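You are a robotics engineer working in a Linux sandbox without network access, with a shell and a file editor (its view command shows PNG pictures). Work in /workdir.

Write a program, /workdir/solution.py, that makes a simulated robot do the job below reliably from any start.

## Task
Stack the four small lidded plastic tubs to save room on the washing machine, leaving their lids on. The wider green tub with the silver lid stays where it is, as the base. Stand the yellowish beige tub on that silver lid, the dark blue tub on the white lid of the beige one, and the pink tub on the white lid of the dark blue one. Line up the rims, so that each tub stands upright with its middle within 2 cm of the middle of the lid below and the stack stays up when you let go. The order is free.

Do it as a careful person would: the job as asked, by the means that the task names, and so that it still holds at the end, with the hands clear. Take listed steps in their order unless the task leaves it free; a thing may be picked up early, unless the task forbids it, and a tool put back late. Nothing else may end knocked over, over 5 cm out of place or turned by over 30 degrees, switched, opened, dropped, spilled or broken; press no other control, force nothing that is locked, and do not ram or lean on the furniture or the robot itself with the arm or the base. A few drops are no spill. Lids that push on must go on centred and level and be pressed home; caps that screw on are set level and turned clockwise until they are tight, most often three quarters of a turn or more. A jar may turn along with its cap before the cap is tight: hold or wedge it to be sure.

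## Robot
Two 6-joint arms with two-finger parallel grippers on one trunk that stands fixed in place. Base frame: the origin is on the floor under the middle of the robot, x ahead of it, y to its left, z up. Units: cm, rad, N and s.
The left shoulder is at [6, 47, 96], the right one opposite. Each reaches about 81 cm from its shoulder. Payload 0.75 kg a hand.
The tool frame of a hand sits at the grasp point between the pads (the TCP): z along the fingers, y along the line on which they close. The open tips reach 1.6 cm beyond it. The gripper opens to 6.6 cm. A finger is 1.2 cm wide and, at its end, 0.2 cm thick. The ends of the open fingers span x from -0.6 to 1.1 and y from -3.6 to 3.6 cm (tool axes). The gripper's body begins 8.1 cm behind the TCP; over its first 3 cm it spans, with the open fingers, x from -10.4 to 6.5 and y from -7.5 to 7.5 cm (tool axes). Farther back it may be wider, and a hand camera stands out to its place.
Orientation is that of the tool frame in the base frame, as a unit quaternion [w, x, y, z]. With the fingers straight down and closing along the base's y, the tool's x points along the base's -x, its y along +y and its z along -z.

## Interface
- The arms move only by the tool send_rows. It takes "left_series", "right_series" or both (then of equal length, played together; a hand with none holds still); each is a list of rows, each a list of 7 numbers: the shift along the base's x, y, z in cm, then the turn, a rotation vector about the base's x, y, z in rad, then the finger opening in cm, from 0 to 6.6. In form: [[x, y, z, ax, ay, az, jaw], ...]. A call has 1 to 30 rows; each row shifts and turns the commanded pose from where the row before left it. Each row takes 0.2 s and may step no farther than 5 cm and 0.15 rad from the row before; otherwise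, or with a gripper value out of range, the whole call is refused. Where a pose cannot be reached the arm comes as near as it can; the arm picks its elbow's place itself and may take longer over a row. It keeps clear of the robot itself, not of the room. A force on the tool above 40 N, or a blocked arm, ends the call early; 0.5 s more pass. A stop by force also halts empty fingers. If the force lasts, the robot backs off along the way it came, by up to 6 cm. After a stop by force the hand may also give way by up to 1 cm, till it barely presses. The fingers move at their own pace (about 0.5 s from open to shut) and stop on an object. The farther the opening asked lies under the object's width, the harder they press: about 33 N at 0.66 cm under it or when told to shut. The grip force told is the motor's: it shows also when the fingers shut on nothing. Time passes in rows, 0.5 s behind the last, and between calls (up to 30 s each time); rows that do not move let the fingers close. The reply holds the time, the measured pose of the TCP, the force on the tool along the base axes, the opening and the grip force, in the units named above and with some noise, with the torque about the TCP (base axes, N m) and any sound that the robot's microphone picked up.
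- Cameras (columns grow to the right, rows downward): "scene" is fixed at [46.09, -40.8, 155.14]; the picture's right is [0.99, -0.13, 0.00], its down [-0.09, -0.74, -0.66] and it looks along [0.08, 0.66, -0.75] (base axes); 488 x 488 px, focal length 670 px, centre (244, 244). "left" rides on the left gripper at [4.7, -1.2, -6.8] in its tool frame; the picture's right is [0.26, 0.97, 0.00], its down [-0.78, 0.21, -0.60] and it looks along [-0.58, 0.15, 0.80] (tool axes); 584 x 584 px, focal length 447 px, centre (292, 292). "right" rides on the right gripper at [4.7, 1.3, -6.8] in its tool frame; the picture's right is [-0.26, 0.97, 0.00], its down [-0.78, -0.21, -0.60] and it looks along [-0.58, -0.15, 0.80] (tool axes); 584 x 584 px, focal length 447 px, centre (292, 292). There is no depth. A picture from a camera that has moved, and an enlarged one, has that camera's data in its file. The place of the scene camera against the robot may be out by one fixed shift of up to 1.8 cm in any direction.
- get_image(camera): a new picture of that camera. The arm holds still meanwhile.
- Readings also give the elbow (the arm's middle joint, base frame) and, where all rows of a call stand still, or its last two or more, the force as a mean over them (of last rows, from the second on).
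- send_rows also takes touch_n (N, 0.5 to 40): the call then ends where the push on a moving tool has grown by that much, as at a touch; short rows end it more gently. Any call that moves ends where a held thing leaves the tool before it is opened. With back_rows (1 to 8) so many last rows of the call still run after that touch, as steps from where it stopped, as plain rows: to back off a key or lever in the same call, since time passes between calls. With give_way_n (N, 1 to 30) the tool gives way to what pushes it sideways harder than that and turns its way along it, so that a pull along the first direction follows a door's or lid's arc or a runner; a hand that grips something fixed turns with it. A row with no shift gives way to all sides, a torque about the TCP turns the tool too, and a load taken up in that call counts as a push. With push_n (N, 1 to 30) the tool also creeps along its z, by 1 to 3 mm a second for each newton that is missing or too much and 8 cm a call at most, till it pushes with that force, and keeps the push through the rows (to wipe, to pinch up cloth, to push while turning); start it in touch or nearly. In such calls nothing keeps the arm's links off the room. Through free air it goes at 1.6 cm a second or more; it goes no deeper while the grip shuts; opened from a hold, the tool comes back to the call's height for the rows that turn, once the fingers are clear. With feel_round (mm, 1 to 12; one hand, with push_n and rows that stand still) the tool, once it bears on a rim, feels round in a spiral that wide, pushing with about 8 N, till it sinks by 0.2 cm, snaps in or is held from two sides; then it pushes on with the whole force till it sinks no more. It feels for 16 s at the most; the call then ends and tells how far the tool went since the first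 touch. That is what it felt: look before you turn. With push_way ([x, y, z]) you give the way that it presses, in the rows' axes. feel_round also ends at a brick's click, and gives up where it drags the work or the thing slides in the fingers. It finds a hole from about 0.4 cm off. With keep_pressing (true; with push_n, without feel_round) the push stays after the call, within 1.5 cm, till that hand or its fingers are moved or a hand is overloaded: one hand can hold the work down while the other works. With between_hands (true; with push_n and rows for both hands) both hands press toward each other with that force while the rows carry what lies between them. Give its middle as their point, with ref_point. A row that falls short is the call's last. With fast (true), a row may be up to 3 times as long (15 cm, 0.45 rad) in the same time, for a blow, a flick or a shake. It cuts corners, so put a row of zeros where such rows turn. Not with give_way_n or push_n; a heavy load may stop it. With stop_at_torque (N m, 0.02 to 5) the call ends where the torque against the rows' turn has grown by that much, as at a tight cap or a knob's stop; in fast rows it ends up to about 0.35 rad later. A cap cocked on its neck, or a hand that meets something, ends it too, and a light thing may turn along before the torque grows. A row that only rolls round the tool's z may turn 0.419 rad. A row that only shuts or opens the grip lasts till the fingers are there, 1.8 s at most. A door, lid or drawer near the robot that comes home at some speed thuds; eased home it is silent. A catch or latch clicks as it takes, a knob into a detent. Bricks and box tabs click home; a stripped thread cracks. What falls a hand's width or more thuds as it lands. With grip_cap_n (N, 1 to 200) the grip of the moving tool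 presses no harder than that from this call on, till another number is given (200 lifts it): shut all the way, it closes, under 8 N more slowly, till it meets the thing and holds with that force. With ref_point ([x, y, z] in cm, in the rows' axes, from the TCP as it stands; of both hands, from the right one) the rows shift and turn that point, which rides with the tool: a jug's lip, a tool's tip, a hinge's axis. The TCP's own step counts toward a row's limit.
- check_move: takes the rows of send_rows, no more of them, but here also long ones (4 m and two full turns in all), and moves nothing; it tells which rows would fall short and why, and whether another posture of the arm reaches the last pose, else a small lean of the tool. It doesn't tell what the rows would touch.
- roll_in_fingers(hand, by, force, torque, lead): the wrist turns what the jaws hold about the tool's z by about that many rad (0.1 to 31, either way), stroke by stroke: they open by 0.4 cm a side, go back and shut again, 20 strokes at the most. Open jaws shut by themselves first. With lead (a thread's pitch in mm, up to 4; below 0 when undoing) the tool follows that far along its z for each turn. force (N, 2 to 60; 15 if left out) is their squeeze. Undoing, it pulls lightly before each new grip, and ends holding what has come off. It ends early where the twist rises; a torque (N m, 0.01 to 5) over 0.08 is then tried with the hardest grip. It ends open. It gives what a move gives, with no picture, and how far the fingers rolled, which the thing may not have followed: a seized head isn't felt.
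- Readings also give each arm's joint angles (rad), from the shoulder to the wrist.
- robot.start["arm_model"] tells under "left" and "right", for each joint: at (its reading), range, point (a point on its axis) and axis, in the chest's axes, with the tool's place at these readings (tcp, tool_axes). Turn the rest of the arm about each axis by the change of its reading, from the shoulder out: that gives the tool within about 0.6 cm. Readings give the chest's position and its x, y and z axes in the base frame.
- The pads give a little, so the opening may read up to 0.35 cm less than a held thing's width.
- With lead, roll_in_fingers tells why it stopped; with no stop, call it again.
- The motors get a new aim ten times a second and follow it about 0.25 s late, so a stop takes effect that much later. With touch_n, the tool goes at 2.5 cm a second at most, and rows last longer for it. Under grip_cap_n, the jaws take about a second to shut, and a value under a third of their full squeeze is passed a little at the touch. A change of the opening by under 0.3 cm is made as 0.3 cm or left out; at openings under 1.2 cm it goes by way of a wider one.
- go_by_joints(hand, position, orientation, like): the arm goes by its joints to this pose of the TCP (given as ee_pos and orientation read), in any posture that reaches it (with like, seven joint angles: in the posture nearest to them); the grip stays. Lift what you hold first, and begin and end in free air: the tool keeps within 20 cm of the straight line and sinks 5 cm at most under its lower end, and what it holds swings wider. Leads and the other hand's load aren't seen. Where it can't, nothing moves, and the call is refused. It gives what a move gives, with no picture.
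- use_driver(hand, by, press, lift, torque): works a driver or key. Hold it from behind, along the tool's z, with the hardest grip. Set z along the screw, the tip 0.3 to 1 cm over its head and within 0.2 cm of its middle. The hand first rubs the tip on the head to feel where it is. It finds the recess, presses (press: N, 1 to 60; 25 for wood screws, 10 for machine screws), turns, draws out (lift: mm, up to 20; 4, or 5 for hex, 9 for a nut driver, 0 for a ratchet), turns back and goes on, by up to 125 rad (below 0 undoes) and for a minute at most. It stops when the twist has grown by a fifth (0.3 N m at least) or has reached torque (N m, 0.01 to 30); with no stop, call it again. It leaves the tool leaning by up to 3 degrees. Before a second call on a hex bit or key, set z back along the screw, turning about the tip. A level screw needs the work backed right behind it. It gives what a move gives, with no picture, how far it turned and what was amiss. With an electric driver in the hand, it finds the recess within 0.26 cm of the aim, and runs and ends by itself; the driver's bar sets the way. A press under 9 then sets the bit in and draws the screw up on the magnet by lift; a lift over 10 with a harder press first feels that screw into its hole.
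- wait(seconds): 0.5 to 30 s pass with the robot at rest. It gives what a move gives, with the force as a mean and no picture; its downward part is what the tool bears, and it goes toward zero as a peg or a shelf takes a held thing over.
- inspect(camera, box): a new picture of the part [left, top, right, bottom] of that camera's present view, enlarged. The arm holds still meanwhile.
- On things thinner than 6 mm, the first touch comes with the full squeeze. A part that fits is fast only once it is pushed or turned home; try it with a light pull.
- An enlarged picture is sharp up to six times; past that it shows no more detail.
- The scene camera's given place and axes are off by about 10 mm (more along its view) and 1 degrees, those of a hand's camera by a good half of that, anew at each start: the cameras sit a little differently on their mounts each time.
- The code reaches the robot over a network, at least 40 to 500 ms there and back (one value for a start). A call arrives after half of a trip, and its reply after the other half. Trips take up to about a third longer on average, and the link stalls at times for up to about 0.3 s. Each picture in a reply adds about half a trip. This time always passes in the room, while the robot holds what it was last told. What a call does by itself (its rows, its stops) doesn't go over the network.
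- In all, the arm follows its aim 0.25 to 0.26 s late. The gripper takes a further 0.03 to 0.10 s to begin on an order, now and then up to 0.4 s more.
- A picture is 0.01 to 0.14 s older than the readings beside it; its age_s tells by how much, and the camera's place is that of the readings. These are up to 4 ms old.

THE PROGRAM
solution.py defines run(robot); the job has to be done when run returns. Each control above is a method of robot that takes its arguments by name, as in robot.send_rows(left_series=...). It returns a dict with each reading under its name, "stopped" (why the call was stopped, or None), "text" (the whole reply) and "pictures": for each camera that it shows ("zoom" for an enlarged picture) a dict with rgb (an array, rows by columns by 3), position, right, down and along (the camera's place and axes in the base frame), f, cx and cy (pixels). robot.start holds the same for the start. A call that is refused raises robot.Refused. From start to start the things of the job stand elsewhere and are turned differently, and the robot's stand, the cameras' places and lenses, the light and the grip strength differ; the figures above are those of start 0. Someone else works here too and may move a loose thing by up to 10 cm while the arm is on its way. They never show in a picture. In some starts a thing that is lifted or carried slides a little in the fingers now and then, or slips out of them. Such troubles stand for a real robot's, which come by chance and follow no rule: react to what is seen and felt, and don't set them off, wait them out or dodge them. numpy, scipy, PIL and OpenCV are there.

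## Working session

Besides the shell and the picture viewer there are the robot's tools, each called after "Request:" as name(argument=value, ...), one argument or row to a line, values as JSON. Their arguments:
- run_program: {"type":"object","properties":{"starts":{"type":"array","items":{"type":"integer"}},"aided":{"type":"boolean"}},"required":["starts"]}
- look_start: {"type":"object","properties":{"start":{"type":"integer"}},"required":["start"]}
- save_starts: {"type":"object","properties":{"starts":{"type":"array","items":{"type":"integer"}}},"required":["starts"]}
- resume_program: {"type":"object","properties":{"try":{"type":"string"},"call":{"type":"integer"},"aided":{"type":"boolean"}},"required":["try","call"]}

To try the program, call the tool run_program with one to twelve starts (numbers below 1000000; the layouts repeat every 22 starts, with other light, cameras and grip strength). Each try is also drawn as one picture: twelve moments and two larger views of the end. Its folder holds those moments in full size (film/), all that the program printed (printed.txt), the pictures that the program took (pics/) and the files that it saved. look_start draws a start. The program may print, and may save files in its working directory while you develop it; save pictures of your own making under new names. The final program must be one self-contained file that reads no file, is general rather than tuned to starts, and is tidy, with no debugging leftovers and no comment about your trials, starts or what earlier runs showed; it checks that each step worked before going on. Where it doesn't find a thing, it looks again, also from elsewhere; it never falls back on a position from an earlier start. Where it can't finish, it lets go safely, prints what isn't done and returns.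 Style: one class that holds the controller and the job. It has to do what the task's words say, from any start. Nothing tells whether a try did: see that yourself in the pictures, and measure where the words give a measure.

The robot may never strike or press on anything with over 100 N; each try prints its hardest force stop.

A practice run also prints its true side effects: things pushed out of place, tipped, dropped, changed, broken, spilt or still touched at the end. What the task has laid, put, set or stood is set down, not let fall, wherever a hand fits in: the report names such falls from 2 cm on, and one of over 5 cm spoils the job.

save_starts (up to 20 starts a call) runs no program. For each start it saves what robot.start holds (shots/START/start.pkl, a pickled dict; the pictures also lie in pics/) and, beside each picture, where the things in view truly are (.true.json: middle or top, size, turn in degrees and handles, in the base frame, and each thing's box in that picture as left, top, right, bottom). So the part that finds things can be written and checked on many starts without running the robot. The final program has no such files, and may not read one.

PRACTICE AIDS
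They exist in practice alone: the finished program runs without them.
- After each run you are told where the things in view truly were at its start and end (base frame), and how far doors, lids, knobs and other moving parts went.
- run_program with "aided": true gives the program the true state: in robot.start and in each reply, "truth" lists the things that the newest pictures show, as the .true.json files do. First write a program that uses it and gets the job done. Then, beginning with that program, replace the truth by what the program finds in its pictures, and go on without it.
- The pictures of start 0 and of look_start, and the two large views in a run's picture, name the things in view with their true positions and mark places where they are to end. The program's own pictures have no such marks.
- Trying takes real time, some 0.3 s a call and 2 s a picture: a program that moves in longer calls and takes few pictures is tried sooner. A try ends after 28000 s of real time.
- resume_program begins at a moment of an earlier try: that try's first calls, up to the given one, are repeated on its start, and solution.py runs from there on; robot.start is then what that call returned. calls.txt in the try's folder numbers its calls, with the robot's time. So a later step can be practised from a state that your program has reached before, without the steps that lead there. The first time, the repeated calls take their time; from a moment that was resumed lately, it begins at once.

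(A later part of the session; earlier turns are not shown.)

```bash
cd /workdir/dev; sed -n 1,420p main.py
```

```text
"""Stack the beige, dark blue and pink tubs on the green one.

The tubs' outlines are fitted in the pictures, and a Kalman filter turns these fits into the places of the tubs and
the errors of the arms and cameras. One hand carries a tub while the camera of the other one watches.
Units: cm, rad, N.
"""
from types import SimpleNamespace as Record

import cv2
import numpy as np
from scipy import ndimage
from scipy.spatial.transform import Rotation

UP = np.array([0.0, 0.0, 1.0])
TCP = np.zeros(3)
SIDES = ("left", "right")

# The tubs in the order of the stack: sizes, height of the grip, and the colour of the body.
TUBS = {
    "green": Record(radius=3.5, body=4.0, height=5.5, grip=3.0, hue=-104.0, vivid=0.27, shade=(0.12, 0.95)),
    "beige": Record(radius=3.0, body=5.0, height=6.5, grip=3.8, hue=-62.0, vivid=0.4, shade=(0.2, 1.4)),
    "blue": Record(radius=3.0, body=4.0, height=5.5, grip=3.1, hue=105.0, vivid=0.4, shade=(0.03, 0.65)),
    "pink": Record(radius=3.0, body=4.0, height=5.5, grip=3.1, hue=4.0, vivid=0.28, shade=(0.2, 1.5)),
}
ROUNDING = 0.31
FOOT, WALL, SKIRT, LID = range(4)
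WASHER_HEIGHT = 85.0

# The arm. Each joint sags under its command and trails it by its play; both grow as the upper arm leans out.
JOINTS = [0, 1, 3, 4, 5, 6]
WAIST, SHOULDER, ELBOW, FOREARM, WRIST, ROLL = range(6)
LEAST_ELBOW, STRETCHED_ELBOW = 0.55, 0.95
LEVERS = np.array([60.0, 50.0, 30.0, 0.0, 20.0, 12.0])
SAG = np.radians([0.0, 0.85, 0.35, 0.0, 0.3, 0.0])
PLAY = np.radians([0.08, 0.5, 0.5, 0.0, 0.1, 0.1])
LEANING = np.radians([0.0, 1.1, 0.0, 0.0, 0.0, 0.0])
LADEN = np.radians([0.0, 0.5, 0.1, 0.0, 0.1, 0.0])

# The gripper in its tool frame: the outline of a shut finger as the hand camera sees it, and boxes round its parts.
FINGER = np.array([[1.87, 2.17, -3.3], [0.88, 0.114, 1.53], [0.87, -0.023, 1.54], [-0.09, -0.043, 1.5],
                   [-1.96, 0.464, -3.8]])
GRIPPER = [((-0.6, 1.1), (3.3, 3.9), (0.0, 1.6)), ((-1.3, 1.5), (3.3, 5.0), (-2.0, -1.0)),
           ((-2.0, 2.0), (3.3, 6.3), (-5.0, -3.0)), ((-2.0, 2.0), (3.3, 7.5), (-8.0, -6.5)),
           ((-3.0, 3.5), (0.0, 7.5), (-11.0, -8.0)), ((3.5, 6.5), (0.0, 2.8), (-10.0, -8.0)),
           ((-10.4, -3.0), (0.0, 3.5), (-13.0, -7.0)), ((-3.5, 3.5), (0.0, 4.0), (-22.0, -11.0))]
OPEN, HOLDING = 6.6, 4.5
SQUEEZE = 20.0

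STAND_OFF, SLOPE = 5.0, 0.75
HOVER = 3.0
MOST_SLIDE = 1.0
TILTS = np.radians(np.arange(20, 66, 3))
LINED_UP = 1.1
MOST_ROUNDS = 20


class Setback(Exception):
    """A step did not go as planned."""


# ---------------------------------------------------------------- geometry

def unit(vector):
    return vector / np.linalg.norm(vector, axis=-1, keepdims=True)


def turn(vector):
    return cv2.Rodrigues(np.asarray(vector, float))[0]


def turn_vector(matrix):
    return Rotation.from_matrix(matrix).as_rotvec()


def skew(v):
    return np.array([[0.0, -v[2], v[1]], [v[2], 0.0, -v[0]], [-v[1], v[0], 0.0]])


def axes_along(axis):
    """Some axes whose z is this one."""
    side = unit(np.cross(axis, np.eye(3)[np.abs(axis).argmin()]))
    return np.column_stack([np.cross(side, axis), side, axis])


def attach(frame, position, axes=np.eye(3)):
    """A frame that rides on another. A frame's gain tells how it shifts and turns with the filter's state."""
    lever = frame.axes @ position
    gain = frame.gain.copy()
    gain[:3] -= skew(lever) @ frame.gain[3:]
    return Record(position=frame.position + lever, axes=frame.axes @ axes, gain=gain)


def arm_pose(arm, angles):
    """The tool's frame at these joint angles by the arm's model, with its gain by the joints."""
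    rotation, shift = np.eye(3), arm.chest
    points, axes = [], []
    for angle, point, axis in zip(angles - arm.at, arm.points, arm.axes):
        points.append(rotation @ point + shift)
        axes.append(rotation @ axis)
        step = turn(axis * angle)
        shift = shift + rotation @ (point - step @ point)
        rotation = rotation @ step
    position = rotation @ arm.tcp + shift
    gain = np.vstack([np.cross(axes, position - np.array(points)).T, np.transpose(axes)])
    return Record(position=position, axes=rotation @ arm.tool_axes, gain=gain)


def trail(arm, angles, going):
    """By how much the joints' readings exceed their commands while they go this way (1, -1, or 0 at rest)."""
    leaning = LEANING * np.sin(angles[SHOULDER] + 0.2)
    return arm.sag + LADEN * bool(arm.held) + leaning - going * (arm.play + leaning)


def sinking(shoulder, elbow):
    """The change of the joints' angles that turns shoulder and elbow down by so much and keeps the tool's tilt."""
    return np.array([0.0, shoulder, elbow, 0.0, -shoulder - elbow, 0.0])


def in_arches(path):
    """The path after its start, made of low arches where the arm is near full stretch.

    If shoulder and elbow turned against each other there, their friction would read as a force on the tool that
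    stops the arm. In an arch both rise and then both sink, with the elbow in the lead each time."""
    result, lead = [path[0]], sinking(0.004, 0.06)
    for count, angles in enumerate(path[1:], 2):
        last = result[-1]
        if min(last[ELBOW], angles[ELBOW]) > STRETCHED_ELBOW:
            result.append(angles)
        elif count == len(path) or np.abs(angles - last)[:FOREARM].max() > 0.16:
            top = (last + angles) / 2 - sinking(*np.abs(angles - last)[[SHOULDER, ELBOW]] / 2)
            result += [last - lead, top - lead, top, angles]
    return result[1:]


def upward(tilt):
    """Which way is up, in the axes of a tool whose fingers are tilted forward from straight down."""
    return np.array([-np.sin(tilt), 0.0, -np.cos(tilt)])


def outward(arm, position):
    return unit((position - arm.shoulder) * (1, 1, 0))


def box_points(boxes, spacing=2.0):
    """Points all through the boxes and through their mirror images in y."""
    grids = [np.meshgrid(*(np.linspace(low, high, 1 + int(np.ceil((high - low) / spacing))) for low, high in box))
             for box in boxes]
    points = np.vstack([np.stack(grid, axis=-1).reshape(-1, 3) for grid in grids])
    return np.vstack([points, points * (1, -1, 1)])


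def along_path(waypoints, spacing):
    parts = [np.linspace(a, b, 2 + int(np.linalg.norm(b - a) / spacing)) for a, b in zip(waypoints, waypoints[1:])]
    return np.vstack(parts)


# ---------------------------------------------------------------- pictures

def make_view(picture):
    """A picture with its white balance taken out, and with the dark, colourless robot marked as not free."""
    rgb = np.asarray(picture["rgb"], np.float32)
    logs = np.log(cv2.GaussianBlur(rgb, (0, 0), 1.0) + 4.0)
    chroma = logs[..., [0, 2]] - logs[..., [1]]
    grey = np.exp(logs).mean(axis=2)
    few, level = chroma[::4, ::4], grey[::4, ::4]
    pale = (level > np.percentile(level, 60)) & (np.linalg.norm(few, axis=2) < 0.28)
    if pale.sum() > 200:
        chroma = chroma - np.median(few[pale], axis=0)
    vivid, shade = np.linalg.norm(chroma, axis=2), grey / np.percentile(level, 85)
    brush = np.ones((7, 7), np.uint8)
    dark = ((shade < 0.36) & (vivid < 0.25)) | ((shade < 0.22) & (chroma[..., 1] < 0))
    robot = cv2.morphologyEx(dark.astype(np.uint8), cv2.MORPH_OPEN, brush)
    axes = np.column_stack([picture[key] for key in ("right", "down", "along")])
    return Record(rgb=cv2.GaussianBlur(rgb, (0, 0), 0.7), vivid=vivid, shade=shade, colours={},
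                  hue=np.degrees(np.arctan2(chroma[..., 1], chroma[..., 0])),
                  free=1 - cv2.dilate(robot, brush).astype(np.float32),
                  f=float(picture["f"]), centre=np.array([picture["cx"], picture["cy"]]) - 0.5,
                  position=np.array(picture["position"], float), axes=Rotation.from_matrix(axes).as_matrix())


def sample(image, pixels):
    flat = pixels.reshape(-1, pixels.shape[-2], 2).astype(np.float32)
    values = cv2.remap(image, flat, None, cv2.INTER_LINEAR, borderMode=cv2.BORDER_REPLICATE)
    return values.reshape(pixels.shape[:-1] + image.shape[2:])


def project(view, points):
    return points[..., :2] / np.maximum(points[..., 2:], 0.5) * view.f + view.centre


def inside(view, pixels, margin=3):
    return ((pixels > margin) & (pixels < np.array(view.free.shape[::-1]) - 1 - margin)).all(axis=-1)


def visible(view, pixels):
    return inside(view, pixels) & (sample(view.free, pixels) > 0.99)


def colour_map(view, name):
    """How much each pixel looks like the body of this tub, from 0 to 1."""
    if name not in view.colours:
        tub = TUBS[name]
        off_hue = np.abs((view.hue - tub.hue + 180) % 360 - 180)
        likeness = (np.clip((27 - off_hue) / 12, 0, 1) * np.clip((view.vivid / tub.vivid - 0.33) / 0.3, 0, 1)
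                    * np.clip((1.25 - view.vivid) / 0.3, 0, 1))
        view.colours[name] = (likeness * (view.shade > tub.shade[0]) * (view.shade < tub.shade[1])).astype(np.float32)
    return view.colours[name]


def bare_map(view):
    """Where the picture shows an even, grey surface with nothing in front of it. Shadows have a warm tint."""
    smooth = cv2.GaussianBlur(np.log(view.shade), (0, 0), 1.0)
    tinted = cv2.GaussianBlur(view.vivid, (0, 0), 1.5) > np.where(np.abs(view.hue + 50) < 60, 0.25, 0.08)
    busy = tinted | (np.hypot(*np.gradient(smooth)) > 0.03) | (view.shade < 0.35)
    busy = cv2.erode(cv2.dilate(busy.astype(np.uint8), np.ones((19, 19))), np.ones((11, 11)))
    _, patches, stats, _ = cv2.connectedComponentsWithStats(1 - busy)
    return ((busy == 0) & (stats[patches, cv2.CC_STAT_AREA] > 0.03 * busy.size)).astype(np.float32)


def peak_offsets(response, offsets):
    """Where each row of responses peaks, finely and as an index."""
    index = np.clip(response.argmax(axis=1), 1, len(offsets) - 2)
    low, mid, high = (response[np.arange(len(index)), index + k] for k in (-1, 0, 1))
    fine = np.clip(0.5 * (low - high) / np.minimum(low - 2 * mid + high, -1e-6), -1, 1)
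    return offsets[index] + fine * (offsets[1] - offsets[0]), index


def edge_step(view, points, normals, pivot, found, trust, slack, prior, drift):
    """The shift and turn of an outline that best meet the edges found, what they tell, and what is left of them."""
    pixels_per_cm = view.f / points[:, 2] / np.linalg.norm(normals[:, :2], axis=1)
    rows = np.hstack([normals, np.cross(points - pivot, normals)]) * pixels_per_cm[:, None]
    move = np.zeros(6)
    for _ in range(4):
        weight = trust / (1 + ((found - rows @ move) / slack) ** 2) ** 2
        information = rows.T @ (rows * weight[:, None])
        move = np.linalg.solve(information + prior, rows.T @ (weight * found) - prior @ drift)
    return move, information, found - rows @ move


# ---------------------------------------------------------------- tubs and fingers in a picture (camera axes)

def facing(foot, axis):
    """The ways from a tub's axis to the camera and across, and the camera's distance from it and height along it."""
    height = -foot @ axis
    across = -foot - height * axis
    distance = max(np.linalg.norm(across), 1e-6)
    return across / distance, np.cross(axis, across / distance), distance, height


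def tub_outline(name, foot, axis):
    """Points of the edges that a tub shows, their outward normals, and which part of the tub they belong to."""
    tub = TUBS[name]
    radius, lid_radius, skirt, top = tub.radius - 0.037, tub.radius + 0.026, tub.body + 0.117, tub.height - 0.06
    near, side, distance, height = facing(foot, axis)
    angles = np.linspace(-np.pi, np.pi, 72, endpoint=False)
    out = np.outer(np.cos(angles), near) + np.outer(np.sin(angles), side)
    parts = []
    for kind, ring, level, way in ((FOOT, radius - ROUNDING, ROUNDING, -1),
                                   (LID, lid_radius - ROUNDING, top - ROUNDING, 1)):
        a, b = ring - distance * np.cos(angles), level - height
        for sign in (-1, 1):
            slope = np.arctan2(b, a) + sign * np.arccos(np.clip(-ROUNDING / np.hypot(a, b), -1, 1))
            keep = (np.cos(slope) > 0) & (way * np.sin(slope) > 0)
            normals = (np.cos(slope)[:, None] * out + np.outer(np.sin(slope), axis))[keep]
            parts.append((foot + level * axis + ring * out[keep] + ROUNDING * normals, normals, kind))
    points = (foot + skirt * axis + lid_radius * out)[distance * np.cos(angles) > lid_radius + 0.1 * distance]
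    normals = unit(np.cross(np.cross(axis, points - foot), points))
    parts.append((points, normals * np.sign(normals @ axis)[:, None], SKIRT))
    for kind, ring, levels in ((WALL, radius, np.linspace(0.5, tub.body - 0.3, 14)),
                               (LID, lid_radius, np.linspace(skirt + 0.2, top - 0.4, 4))):
        for sign in (-1, 1) if distance > ring else ():
            normal = ring / distance * near + sign * np.sqrt(1 - (ring / distance) ** 2) * side
            parts.append((foot + ring * normal + np.outer(levels, axis), np.tile(normal, (len(levels), 1)), kind))
    points, normals = (np.vstack([part[i] for part in parts]) for i in (0, 1))
    kinds = np.concatenate([np.full(len(part[0]), part[2]) for part in parts])
    ahead = points[:, 2] > 1.0
    return points[ahead], normals[ahead], kinds[ahead]


def tub_face(name, foot, axis):
    """Points on the side of a tub's body that faces the camera."""
    tub = TUBS[name]
    near, side, distance, _ = facing(foot, axis)
    angles = np.linspace(-0.85, 0.85, 13) * np.arccos(min(tub.radius / distance, 0.9))
    out = np.outer(np.cos(angles), near) + np.outer(np.sin(angles), side)
    levels = np.linspace(0.5, tub.body - 0.4, 6)
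    return (foot + tub.radius * out[:, None] + levels[:, None] * axis).reshape(-1, 3)


def colour_search(view, name, foot, axis, reach):
    """Shift a tub, by up to reach across its axis and along it, till it best encloses its colour; with the score."""
    colour = colour_map(view, name)
    middle = foot + axis * TUBS[name].body / 2
    points, normals, kinds = tub_outline(name, foot, axis)
    rim, step = points[kinds != LID], 0.3 * normals[kinds != LID]
    if len(rim) < 10 or middle[2] < 3:
        return foot, 0.0
    inner, outer = np.vstack([tub_face(name, foot, axis), rim - step]), np.vstack([rim + step, rim + 2.5 * step])
    shift = np.zeros(3)
    for across, along in (reach, (0.2 * max(reach), 0.4)):
        grid = np.meshgrid(*[np.linspace(-across, across, 11)] * 2, np.linspace(-along, along, 7))
        shifts = shift + np.stack(grid, axis=-1).reshape(-1, 3) @ axes_along(axis).T
        means = []
        for spots, least in ((inner, 0.4), (outer, 0.2)):
            pixels = project(view, spots + shifts[:, None])
            seen = visible(view, pixels)
            means.append((sample(colour, pixels) * seen).sum(1) / np.maximum(seen.sum(1), least * len(spots)))
        scores = means[0] - means[1] - 0.002 * np.linalg.norm(shifts, axis=1)
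        shift = shifts[scores.argmax()]
    return foot + shift, scores.max()


def fit_edges(view, name, foot, axis, rough):
    """Fit a tub's outline to the sharp edges near it; from a rough pose, to its colour's border first.

    A shiny lid mirrors the tub that stands on it, so the colour's border at the foot counts for little."""
    colour = colour_map(view, name)
    half = TUBS[name].height / 2
    middle = foot + half * axis
    first_middle, first_axis = middle, axis
    size = view.f / middle[2]
    prior = np.diag(np.repeat([2.0, 0.12] if rough else [0.4, 0.03], 3) ** -2.0)
    coarse = [max(0.5 * size, 4)] * 3 + [max(0.25 * size, 3)] * 2 if rough else []
    fine = [max(0.15 * size, 2.5)] * 2 + [max(0.08 * size, 2.0)] * 2 + [1.5] * 3
    for stage, width in enumerate(coarse + fine):
        points, normals, kinds = tub_outline(name, middle - half * axis, axis)
        if len(points) < 20 or middle[2] < 3:
            return None
        pixels, across = project(view, points)[:, None], unit(normals[:, :2])[:, None]
        offsets = np.linspace(-2, 2, 21) * width
        line = pixels + offsets[:, None] * across
        nearness = np.exp(-0.25 * (offsets / width) ** 2)
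        band = across * max(0.1 * size, 1.5)
        within, beyond = (sum(sample(colour, line + k * band) for k in ks) / 2 for ks in ((-0.5, -1.5), (0.5, 1.5)))
        if stage < len(coarse):
            clarity = np.clip(within - beyond, 0, 1) * np.array([0.3, 1.0, 1.0, 0.0])[kinds, None]
            found, index = peak_offsets(clarity * nearness, offsets)
        else:
            beside = [line + k * across[..., ::-1] * (1, -1) for k in (-1.5, 0, 1.5)]
            change = sum(sample(view.rgb, spot + across) - sample(view.rgb, spot - across) for spot in beside) / 3
            change = np.linalg.norm(change, axis=2)
            clarity = change / (change + 15)
            favour = np.choose(kinds[:, None], [within, within - beyond, within - beyond, 0.5]).clip(0, 0.5) + 0.5
            _, index = peak_offsets(np.sqrt(change) * favour * nearness, offsets)
            found, index = peak_offsets(change * (np.abs(np.arange(len(offsets)) - index[:, None]) <= 2), offsets)
        seen = visible(view, line[:, 5:16:5]).all(axis=1)
        clarity = clarity[np.arange(len(index)), index] * seen
        trust = (clarity / max(width / 2, 0.8) * np.where(kinds == LID, 0.5, 1.0)) ** 2
        drift = np.concatenate([middle - first_middle, np.cross(first_axis, axis)])
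        move, information, error = edge_step(view, points, normals, middle, found, trust, 0.5 * width, prior, drift)
        middle, axis = middle + move[:3], turn(move[3:]) @ axis
    body = kinds != LID
    met = (np.abs(error) < max(1.2, 0.03 * size)) & (clarity > 0.25)
    edges = met[body].sum() / max(seen[body].sum(), 1)
    if seen[body].sum() < 0.35 * body.sum() or edges < 0.65:
        return None
    return Record(middle=middle, axis=axis, information=information / (1 + (0.1 * size) ** 2), edges=edges,
                  seen=seen[body].mean(), merit=(met * clarity ** 2).sum() / seen.sum() * (0.8 if rough else 1.0))


def fit_tub(view, name, foot, axis, reach):
    """The better of two fits: from this pose, and from where the tub's colour shows within reach. Or None."""
    shifted, score = colour_search(view, name, foot, axis, reach)
    fits = [fit_edges(view, name, foot, axis, False), fit_edges(view, name, shifted, axis, True)] if score > 0.4 else []
    fit = max(filter(None, fits), key=lambda fit: fit.merit, default=None)
    return fit and Record(score=score, **vars(fit))


def colour_blobs(view, name):
    """Rays to the middles of the largest patches of a tub's colour."""
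    mask = cv2.morphologyEx((colour_map(view, name) > 0.5).astype(np.uint8), cv2.MORPH_OPEN, np.ones((3, 3)))
    _, _, stats, middles = cv2.connectedComponentsWithStats(mask)
    areas = stats[1:, cv2.CC_STAT_AREA]
    return [np.append((middles[1 + i] - view.centre) / view.f, 1.0) for i in np.argsort(-areas)[:12] if areas[i] > 40]


def finger_outline(width, position, axes):
    """Points and outward normals of the fingers' edges, for a camera with this pose in the tool frame."""
    points, normals = [], []
    for way in (1, -1):
        corners = ((FINGER + (0, width / 2, 0)) * (1, way, 1) - position) @ axes
        for a, b, count in zip(corners, corners[1:], (24, 2, 10, 24)):
            points.append(np.linspace(a, b, count + 2)[1:-1])
            normals.append(np.tile(way * unit(np.cross(a, b)), (count, 1)))
    return np.vstack(points), np.vstack(normals)


def fit_fingers(view, width, position, axes):
    """The hand camera's pose in the tool frame, from where it shows the fingers. None if they are not clear."""
    dark = np.clip((0.6 - view.shade) / 0.25, 0, 1).astype(np.float32)
    first_position, first_axes = position, axes
    for span in (1.6, 0.5):
        points, normals = finger_outline(width, position, axes)
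        grid = np.linspace(-span, span, 9)
        shifts = np.stack(np.meshgrid(grid, grid, grid), axis=-1).reshape(-1, 3)
        pixels = project(view, points + shifts[:, None])
        band = unit(normals[:, :2]) * span * 10
        contrast = sum(sample(dark, pixels - k * band) - sample(dark, pixels + k * band) for k in (0.4, 1, 2))
        position = position - axes @ shifts[(contrast * inside(view, pixels)).sum(axis=1).argmax()]
    grey = view.rgb.mean(axis=2)
    prior = np.diag([0.7 ** -2] * 3 + [0.012 ** -2] * 3)
    for reach in (16, 10, 6, 4, 3, 2, 2):
        points, normals = finger_outline(width, position, axes)
        pixels, across = project(view, points), unit(normals[:, :2])[:, None]
        offsets = np.linspace(-reach, reach, 4 * reach + 1)
        line = pixels[:, None] + offsets[:, None] * across
        contrast = sample(grey, line + across) - sample(grey, line - across)
        found, index = peak_offsets(contrast * sample(dark, line - 3 * across), offsets)
        clear = (contrast[np.arange(len(index)), index] > 15) & inside(view, pixels)
        drift = -np.concatenate([(position - first_position) @ axes, turn_vector(first_axes.T @ axes)])
        move, information, error = edge_step(view, points, normals, TCP, found, clear, 0.35 * reach, prior, drift)
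        position, axes = position - axes @ move[:3], axes @ turn(-move[3:])
    if (clear & (np.abs(error) < 1.5)).sum() < 0.7 * max(inside(view, pixels).sum(), 40):
        return None
    return Record(position=position, axes=axes, information=information)


# ---------------------------------------------------------------- the controller and the job

class TubStacker:
```

```bash
cd /workdir/dev; sed -n 420,800p main.py
```

```text
class TubStacker:
    def __init__(self, robot):
        self.robot = robot
        self.readings = dict(robot.start)
        self.arms = {side: self.make_arm(side) for side in SIDES}
        self.gripper = box_points(GRIPPER)
        self.tubs = {}
        self.lost = set(TUBS)
        self.detours = dict.fromkeys(TUBS, 0)
        self.room = None
        self.spots = []

        spreads = {"table": [0, 0, 1.0, 0, 0, 0], "wobble": [0] * 6, **dict.fromkeys(TUBS, [0] * 6)}
        for side in SIDES:
            spreads[side + " joints"] = np.radians([0.8, 0.9, 0.9, 2.5, 1.6, 3.0])
            spreads[side + " base"] = [0.4] * 3 + [0.002] * 3
            spreads[side + " tool"] = [0.2] * 3 + [0.005] * 3
            spreads[side] = [0.5] * 3 + [0.008] * 3
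        self.part = {key: slice(6 * i, 6 * i + 6) for i, key in enumerate(spreads)}
        self.state = np.zeros(6 * len(spreads))
        self.covariance = np.diag(np.concatenate(list(spreads.values())) ** 2)

    def make_arm(self, side):
        model = self.readings["arm_model"][side]
        points, chest = np.array(model["point"])[JOINTS], np.array(self.readings["chest position"])
        links = np.linalg.norm(np.diff([points[1], points[2], points[4], model["tcp"]], axis=0), axis=1)
        tool_axes = Rotation.from_matrix(np.transpose(model["tool_axes"])).as_matrix()
        return Record(side=side, chest=chest, points=points, axes=unit(np.array(model["axis"])[JOINTS]),
                      at=np.array(model["at"])[JOINTS], limits=np.array(model["range"])[JOINTS].T,
                      tcp=np.array(model["tcp"]), tool_axes=tool_axes, shoulder=chest + points[1],
                      reach=links[0] + links[1] - 0.8, hand=links[2], sag=SAG, play=PLAY, going=np.zeros(6),
                      command=None, jaw=OPEN, held=None, origin=None, mounted=False)

    def other(self, arm):
        return self.arms[SIDES[1 - SIDES.index(arm.side)]]

    def angles(self, arm):
        return np.array(self.readings[arm.side + "_joint angles"])[JOINTS]

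    def width(self, arm):
        return self.readings[arm.side + "_width"]

    # ------------------------------------------------------------ the filter

    def fixed(self, position, axes=np.eye(3)):
        return Record(position=np.array(position, float), axes=axes, gain=np.zeros((6, len(self.state))))

    def corrected(self, frame, key):
        """The frame shifted and turned, in its own axes, by this part of the state."""
        error = self.state[self.part[key]]
        result = attach(frame, error[:3], turn(error[3:]))
        result.gain[:, self.part[key]] += np.kron(np.eye(2), frame.axes)
        return result

    def reset(self, key, spreads):
        part = self.part[key]
        self.state[part] = self.covariance[part] = self.covariance[:, part] = 0
        self.loosen(key, spreads)

    def loosen(self, key, spreads):
        self.covariance[self.part[key], self.part[key]] += np.diag(np.square(spreads))

    def update(self, compare, noise, limit):
        """Take in a measurement unless it is too unlikely. compare gives its misfit and gain at the present state."""
        before = self.state.copy()
        for _ in range(3):
            misfit, gain = compare()
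            misfit = misfit + gain @ (self.state - before)
            total = gain @ self.covariance @ gain.T + noise
            blend = np.linalg.solve(total, gain @ self.covariance).T
            self.state = before + blend @ misfit
        if misfit @ np.linalg.solve(total, misfit) > limit:
            self.state = before
            return False
        self.covariance = self.covariance - blend @ total @ blend.T
        return True

    def table(self):
        return self.corrected(self.fixed(WASHER_HEIGHT * UP), "table")

    def tool(self, arm, angles=None):
        """Where the tool truly is at these readings of the joints."""
        joints = self.part[arm.side + " joints"]
        pose = arm_pose(arm, (self.angles(arm) if angles is None else angles) + self.state[joints])
        base = self.corrected(self.fixed(arm.shoulder), arm.side + " base")
        frame = attach(base, pose.position - arm.shoulder, pose.axes)
        frame.gain[:, joints] = pose.gain
        return self.corrected(frame, arm.side + " tool")

    def camera(self, view):
        frame = attach(self.tool(view.arm, view.angles), *view.mount)
        return self.corrected(self.corrected(frame, view.arm.side), "wobble")

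    def pose(self, name):
        """A tub's frame: at the middle of its foot, with z toward its lid."""
        tub = self.tubs[name]
        parent = self.tool(tub.holder) if tub.holder else self.table()
        return self.corrected(attach(parent, tub.position, tub.axes), name)

    def foot(self, name):
        return self.pose(name).position

    def top(self, name):
        return self.foot(name) + TUBS[name].height * UP

    def middle(self):
        """The middle of the work: the green tub, else the other tubs, else of what both arms reach."""
        feet = [self.foot(name) for name in (["green"] if "green" in self.tubs else self.tubs)]
        return np.mean(feet, axis=0) if feet else np.array([58.0, 0.0, WASHER_HEIGHT])

    def stand(self, name, position, spread):
        """Take a tub to stand here: on the table, or on the lid of another that lies at this height."""
        table = self.table().position[2]
        supports = {None: 0.0}
        for other, tub in self.tubs.items():
            if other != name and not tub.holder and np.linalg.norm((self.foot(other) - position)[:2]) < 4.0:
                supports[other] = tub.position[2] + TUBS[other].height
        support = min(supports, key=lambda key: abs(table + supports[key] - position[2]))
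        self.tubs[name] = Record(position=np.append(position[:2], supports[support]), axes=np.eye(3),
                                 holder=None, support=support)
        self.reset(name, [spread, spread, 0.04, 0.003, 0.003, 0])

    def hold(self, arm, name):
        tool, pose = self.tool(arm), self.pose(name)
        self.tubs[name] = Record(position=(pose.position - tool.position) @ tool.axes, axes=tool.axes.T @ pose.axes,
                                 holder=arm, support=None)
        self.reset(name, [0.3, 0.3, 0.3, 0.04, 0.04, 0])
        arm.held = name

    def hold_on(self, arm):
        """The held tub's foot and axis in the tool frame."""
        tool, pose = self.tool(arm), self.pose(arm.held)
        return (pose.position - tool.position) @ tool.axes, pose.axes[:, 2] @ tool.axes

    # ------------------------------------------------------------ seeing

    def look(self, arm):
        """Take a picture with a hand's camera and learn from it. Gives its view, which names the tubs seen."""
        return self.study(arm, self.robot.get_image(camera=arm.side)["pictures"][arm.side])

    def study(self, arm, picture):
        view = make_view(picture)
        view.arm, view.angles, view.seen = arm, self.angles(arm), set()
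        nominal = arm_pose(arm, view.angles)
        view.mount = (view.position - nominal.position) @ nominal.axes, nominal.axes.T @ view.axes
        self.reset("wobble", [0.03] * 3 + [0.002] * 3)
        if not arm.mounted and not arm.held:
            arm.mounted = self.measure_mount(view)
        free = view.free
        for name in TUBS:
            view.free = self.unhidden(view, name, free)
            tracked = self.track(view, name) if name in self.tubs else None
            view.free = free
            if tracked or ((tracked is False or name in self.lost) and self.search(view, name)):
                view.seen.add(name)
        self.lost -= view.seen
        return view

    def measure_mount(self, view):
        fit = fit_fingers(view, self.width(view.arm), *view.mount)
        if fit is None:
            return False

        def compare():
            mount = self.corrected(self.fixed(*view.mount), view.arm.side)
            misfit = np.array([fit.position - mount.position, turn_vector(fit.axes @ mount.axes.T)]) @ mount.axes
            return misfit.ravel(), np.kron(np.eye(2), mount.axes.T) @ mount.gain

        noise = np.linalg.inv(fit.information / 4 + np.eye(6)) + np.diag([0.03 ** 2] * 3 + [0.002 ** 2] * 3)
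        return self.update(compare, noise, 60)

    def in_camera(self, view, name):
        camera, pose = self.camera(view), self.pose(name)
        return (pose.position - camera.position) @ camera.axes, pose.axes[:, 2] @ camera.axes

    def unhidden(self, view, name, free):
        """The free pixels, less those of the tubs in front of this one."""
        if name not in self.tubs:
            return free
        free = free.copy()
        poses = {other: self.in_camera(view, other) for other in self.tubs}
        ranges = {other: np.linalg.norm(foot + axis * TUBS[other].height / 2) for other, (foot, axis) in poses.items()}
        for other, pose in poses.items():
            points = tub_outline(other, *pose)[0]
            if ranges[other] < ranges[name] and len(points) > 2:
                hull = cv2.convexHull(np.round(project(view, points)).astype(np.int32))
                cv2.fillConvexPoly(free, hull, 0.0)
        return free

    def compare_tub(self, view, name, fit):
        camera, middle = self.camera(view), attach(self.pose(name), UP * TUBS[name].height / 2)
        expected = (middle.position - camera.position) @ camera.axes
        misfit = np.concatenate([fit.middle - expected, np.cross(middle.axes[:, 2] @ camera.axes, fit.axis)])
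        return misfit, np.kron(np.eye(2), camera.axes.T) @ (middle.gain - attach(camera, expected).gain)

    def take_fit(self, view, name, fit, limit):
        noise = np.linalg.inv(fit.information / 2 + 0.1 * np.eye(6)) + np.diag([0.03 ** 2] * 3 + [0.008 ** 2] * 3)
        noise[:3, :3] += np.outer(fit.middle, fit.middle) * (0.004 + 0.1 * fit.middle[2] / view.f) ** 2
        return self.update(lambda: self.compare_tub(view, name, fit), noise, limit)

    def track(self, view, name):
        """Look for a tub near where it should be. None where this picture would not show it."""
        foot, axis = self.in_camera(view, name)
        points, _, kinds = tub_outline(name, foot, axis)
        if (kinds != LID).sum() < 10 or visible(view, project(view, points[kinds != LID])).mean() < 0.35:
            return None
        gain = self.compare_tub(view, name, Record(middle=foot, axis=axis))[1][:2]
        reach = np.clip(3 * np.sqrt(np.trace(gain @ self.covariance @ gain.T)), 2.5, 7.0)
        fit = fit_tub(view, name, foot, axis, (1.5, 2.7) if self.tubs[name].holder else (reach, 0.4 * reach))
        if fit and (self.take_fit(view, name, fit, 30) or self.relocate(view, name, fit)):
            return True
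        if colour_search(view, name, foot, axis, (0.6, 0.6))[1] < 0.4:
            self.lost.add(name)
        return False

    def search(self, view, name):
        """Look for a tub that stands anywhere on the table or on another tub."""
        if name in self.tubs and self.tubs[name].holder:
            return False
        camera, half = self.camera(view), TUBS[name].body / 2
        supports = [(self.top(other), 4.0) for other in self.tubs if other != name]
        supports.append((np.append(self.middle()[:2], self.table().position[2]), 45.0))
        axis = UP @ camera.axes
        for ray in colour_blobs(view, name):
            for centre, radius in supports:
                foot = ray * (centre[2] + half - camera.position[2]) / min(ray @ axis, -0.02) - axis * half
                if np.linalg.norm(camera.position + camera.axes @ foot - centre) < radius:
                    fit = fit_tub(view, name, foot, axis, (3.5, 1.2))
                    if fit and self.relocate(view, name, fit):
                        return True
        return False

    def relocate(self, view, name, fit):
        """Take a clear fit for a tub that has moved on the table or in the fingers."""
        if fit.score < 0.6 or fit.edges < 0.78 or fit.seen < 0.45:
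            return False
        before = self.state.copy(), self.covariance.copy(), dict(self.tubs)
        if name in self.tubs and self.tubs[name].holder:
            if self.tubs[name].holder is not view.arm:
                return False
            self.loosen(name, [1.0, 1.0, 1.0, 0.3, 0.3, 0])
        else:
            camera = self.camera(view)
            self.stand(name, camera.position + camera.axes @ (fit.middle - fit.axis * TUBS[name].height / 2), 10.0)
        if self.take_fit(view, name, fit, 20):
            return True
        self.state, self.covariance, self.tubs = before
        return False

    def map_room(self, views):
        """Find what else stands this side of the tubs: space that shows against bare surface in none of the views,
        while most of the space round it does."""
        corner = np.round(np.append(self.foot("green")[:2] - (40, 50), self.table().position[2] + 1))
        cells = corner + np.moveaxis(np.indices((55, 100, 32)), 0, -1)
        witnesses, clear = np.zeros(cells.shape[:3]), np.zeros(cells.shape[:3], bool)
        for view in views:
            camera = self.camera(view)
            points = (cells - camera.position) @ camera.axes
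            pixels = project(view, points)
            seen = visible(view, pixels) & (points[..., 2] > 3)
            witnesses += seen & (sample(view.shade.astype(np.float32), pixels) > 0.45)
            clear |= seen & (sample(bare_map(view), pixels) > 0.99)
        solid = (witnesses >= 2) & ~clear & (cells[..., 0] < max(self.foot(name)[0] for name in self.tubs))
        for name in self.tubs:
            solid[np.linalg.norm((cells - self.foot(name))[..., :2], axis=-1) < TUBS[name].radius + 3] = False
        solid = ndimage.binary_opening(solid, np.ones((3, 3, 3)))
        for level in range(1, solid.shape[2]):
            solid[..., level] &= ndimage.binary_dilation(solid[..., level - 1])
        labels, count = ndimage.label(solid)
        for label in range(1, count + 1):
            thing = labels == label
            solid[thing] = clear[ndimage.binary_dilation(thing, iterations=2) & ~thing].mean() > 0.5
        self.room = Record(corner=corner, distance=ndimage.distance_transform_edt(~solid) - 0.3)
        if not self.spots:
            feet = np.array([self.foot(name)[:2] for name in self.tubs])
            xs, ys = (np.linspace(low, high, 2 + int((high - low) / 3)) for low, high in zip(feet.min(0), feet.max(0)))
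            self.spots = [*feet, *((x, y) for x in xs for y in ys)]

    # ------------------------------------------------------------ moving

    def call(self, control, **arguments):
        reply = getattr(self.robot, control)(**arguments)
        self.readings.update(reply)
        return reply

    def take_command(self, arm):
        """Give the arm a known command where it stands."""
        command = self.angles(arm) - trail(arm, self.angles(arm), 0)
        command[ELBOW], command[FOREARM] = max(command[ELBOW], LEAST_ELBOW - 0.1), 0
        pose = arm_pose(arm, command)
        x, y, z, w = Rotation.from_matrix(pose.axes).as_quat()
        self.call("go_by_joints", hand=arm.side, position=pose.position.tolist(), orientation=[w, x, y, z],
                  like=np.insert(command, 2, 0).tolist())
        arm.command = command

    def solve(self, arm, angles, point, position, up, rounds=3):
        """Readings that bring a point of the tool to a position, with a direction of the tool pointing up.

        The forearm is never rolled, so the hand always points away from its shoulder. At full stretch the direction
        gives way first."""
        joints = self.part[arm.side + " joints"]
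        for _ in range(rounds):
            frame = attach(self.tool(arm, angles), point)
            misfit = np.concatenate([position - frame.position, 30 * np.cross(frame.axes @ up, UP)[:2],
                                     [-2 * angles[ROLL]]])
            rows = np.vstack([frame.gain[:3, joints], 30 * frame.gain[3:5, joints], 2 * np.eye(6)[ROLL]])
            rows[:, FOREARM] = 0
            step = np.linalg.solve(rows.T @ rows + 0.3 * np.eye(6), rows.T @ misfit)
            if angles[ELBOW] + step[ELBOW] < LEAST_ELBOW:
                bend = np.eye(6)[ELBOW] * (LEAST_ELBOW - angles[ELBOW])
                weights = np.array([1, 1, 1, 0.15, 0.15, 1])
                misfit, rows = weights * (misfit - rows @ bend), weights[:, None] * rows
                rows[:, ELBOW] = 0
                step = np.linalg.solve(rows.T @ rows + 0.3 * np.eye(6), rows.T @ misfit) + bend
            angles = np.clip(angles + step * min(1, 0.3 / max(np.abs(step).max(), 1e-9)), *arm.limits)
        return angles

    def move(self, arm, waypoints, up, point=TCP, pace=2.0):
        """Take a point of the tool along straight lines; up is reached at the first waypoint."""
        if arm.command is None:
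            self.take_command(arm)
        path = [self.angles(arm)]
        frame = attach(self.tool(arm), point)
        position, way = frame.position, UP @ frame.axes
        for waypoint in waypoints:
            line = path[-1:]
            count = int(max(np.linalg.norm(waypoint - position) / 1.5, np.linalg.norm(up - way) / 0.07)) + 1
            for share in np.arange(1, count + 1) / count:
                line.append(self.solve(arm, line[-1], point, position + share * (waypoint - position),
                                       unit(way + share * (up - way))))
            path += in_arches(line)
            position, way = waypoint, up
        self.follow(arm, path[1:], pace)

    def follow(self, arm, path, pace=2.0, free=True):
        """Run the joints through these readings, with the command ahead of each by what its friction takes."""
        if arm.command is None:
            self.take_command(arm)
        start = self.angles(arm)
        commands, aim, going = [arm.command], start, arm.going
        for angles in path:
            change = np.where(np.abs(angles - aim) > 0.0007, angles - aim, 0)
            went, going = going, np.where(change, np.sign(change), going)
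            if (going != went)[[SHOULDER, ELBOW]].any() and aim[ELBOW] > STRETCHED_ELBOW:
                commands.append(aim - trail(arm, aim, going))
            aim = aim + change
            count = int(np.abs(change * LEVERS).max() / pace) + 1
            commands += list(np.linspace(commands[-1], aim - trail(arm, aim, going), count + 1)[1:])
        commands = np.array(commands)
        commands[1:, FOREARM] = 0
        poses = [arm_pose(arm, command) for command in commands]
        rows = []
        for a, b in zip(poses, poses[1:] + poses[-1:]):
            step = np.concatenate([b.position - a.position, turn_vector(b.axes @ a.axes.T)])
            count = int(max(np.linalg.norm(step[:3]) / 4.8, np.linalg.norm(step[3:]) / 0.14)) + 1
            rows += [[*(step / count).tolist(), arm.jaw]] * count
        self.loosen(arm.side + " joints", 0.0005 + 0.004 * np.minimum(np.abs(aim - start), 0.5))
        self.send(arm, rows)
        arm.command, went, arm.going = commands[-1], arm.going, going
        if free and aim[ELBOW] > STRETCHED_ELBOW:
            if np.linalg.norm(self.tool(arm).position - self.tool(arm, aim).position) > 2.0:
                arm.command = None
                raise Setback(f"the {arm.side} arm is held up on its way")
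            surprise = (self.angles(arm) - aim) * (aim != start) * (PLAY > 0)
            play = np.clip(arm.play - 0.25 * going * surprise * (going != went), 0.4 * PLAY, 2 * PLAY)
            arm.sag, arm.play = arm.sag + 0.7 * surprise + going * (play - arm.play), play

    def send(self, arm, rows):
        for first in range(0, len(rows), 30):
            reply = self.call("send_rows", grip_cap_n=SQUEEZE, **{arm.side + "_series": rows[first:first + 30]})
            if reply["stopped"]:
                arm.command = None
                raise Setback(f"the {arm.side} arm was {reply['stopped']}")

    def set_jaw(self, arm, opening):
        arm.jaw = opening
        self.send(arm, [[0, 0, 0, 0, 0, 0, opening]] * 3)

    def lookout(self, arm, distance=30.0, swing=0.0):
        """A place high up between the shoulder and the tubs, swung by so much toward the other arm."""
        span = np.linalg.norm((self.middle() - arm.shoulder)[:2])
```

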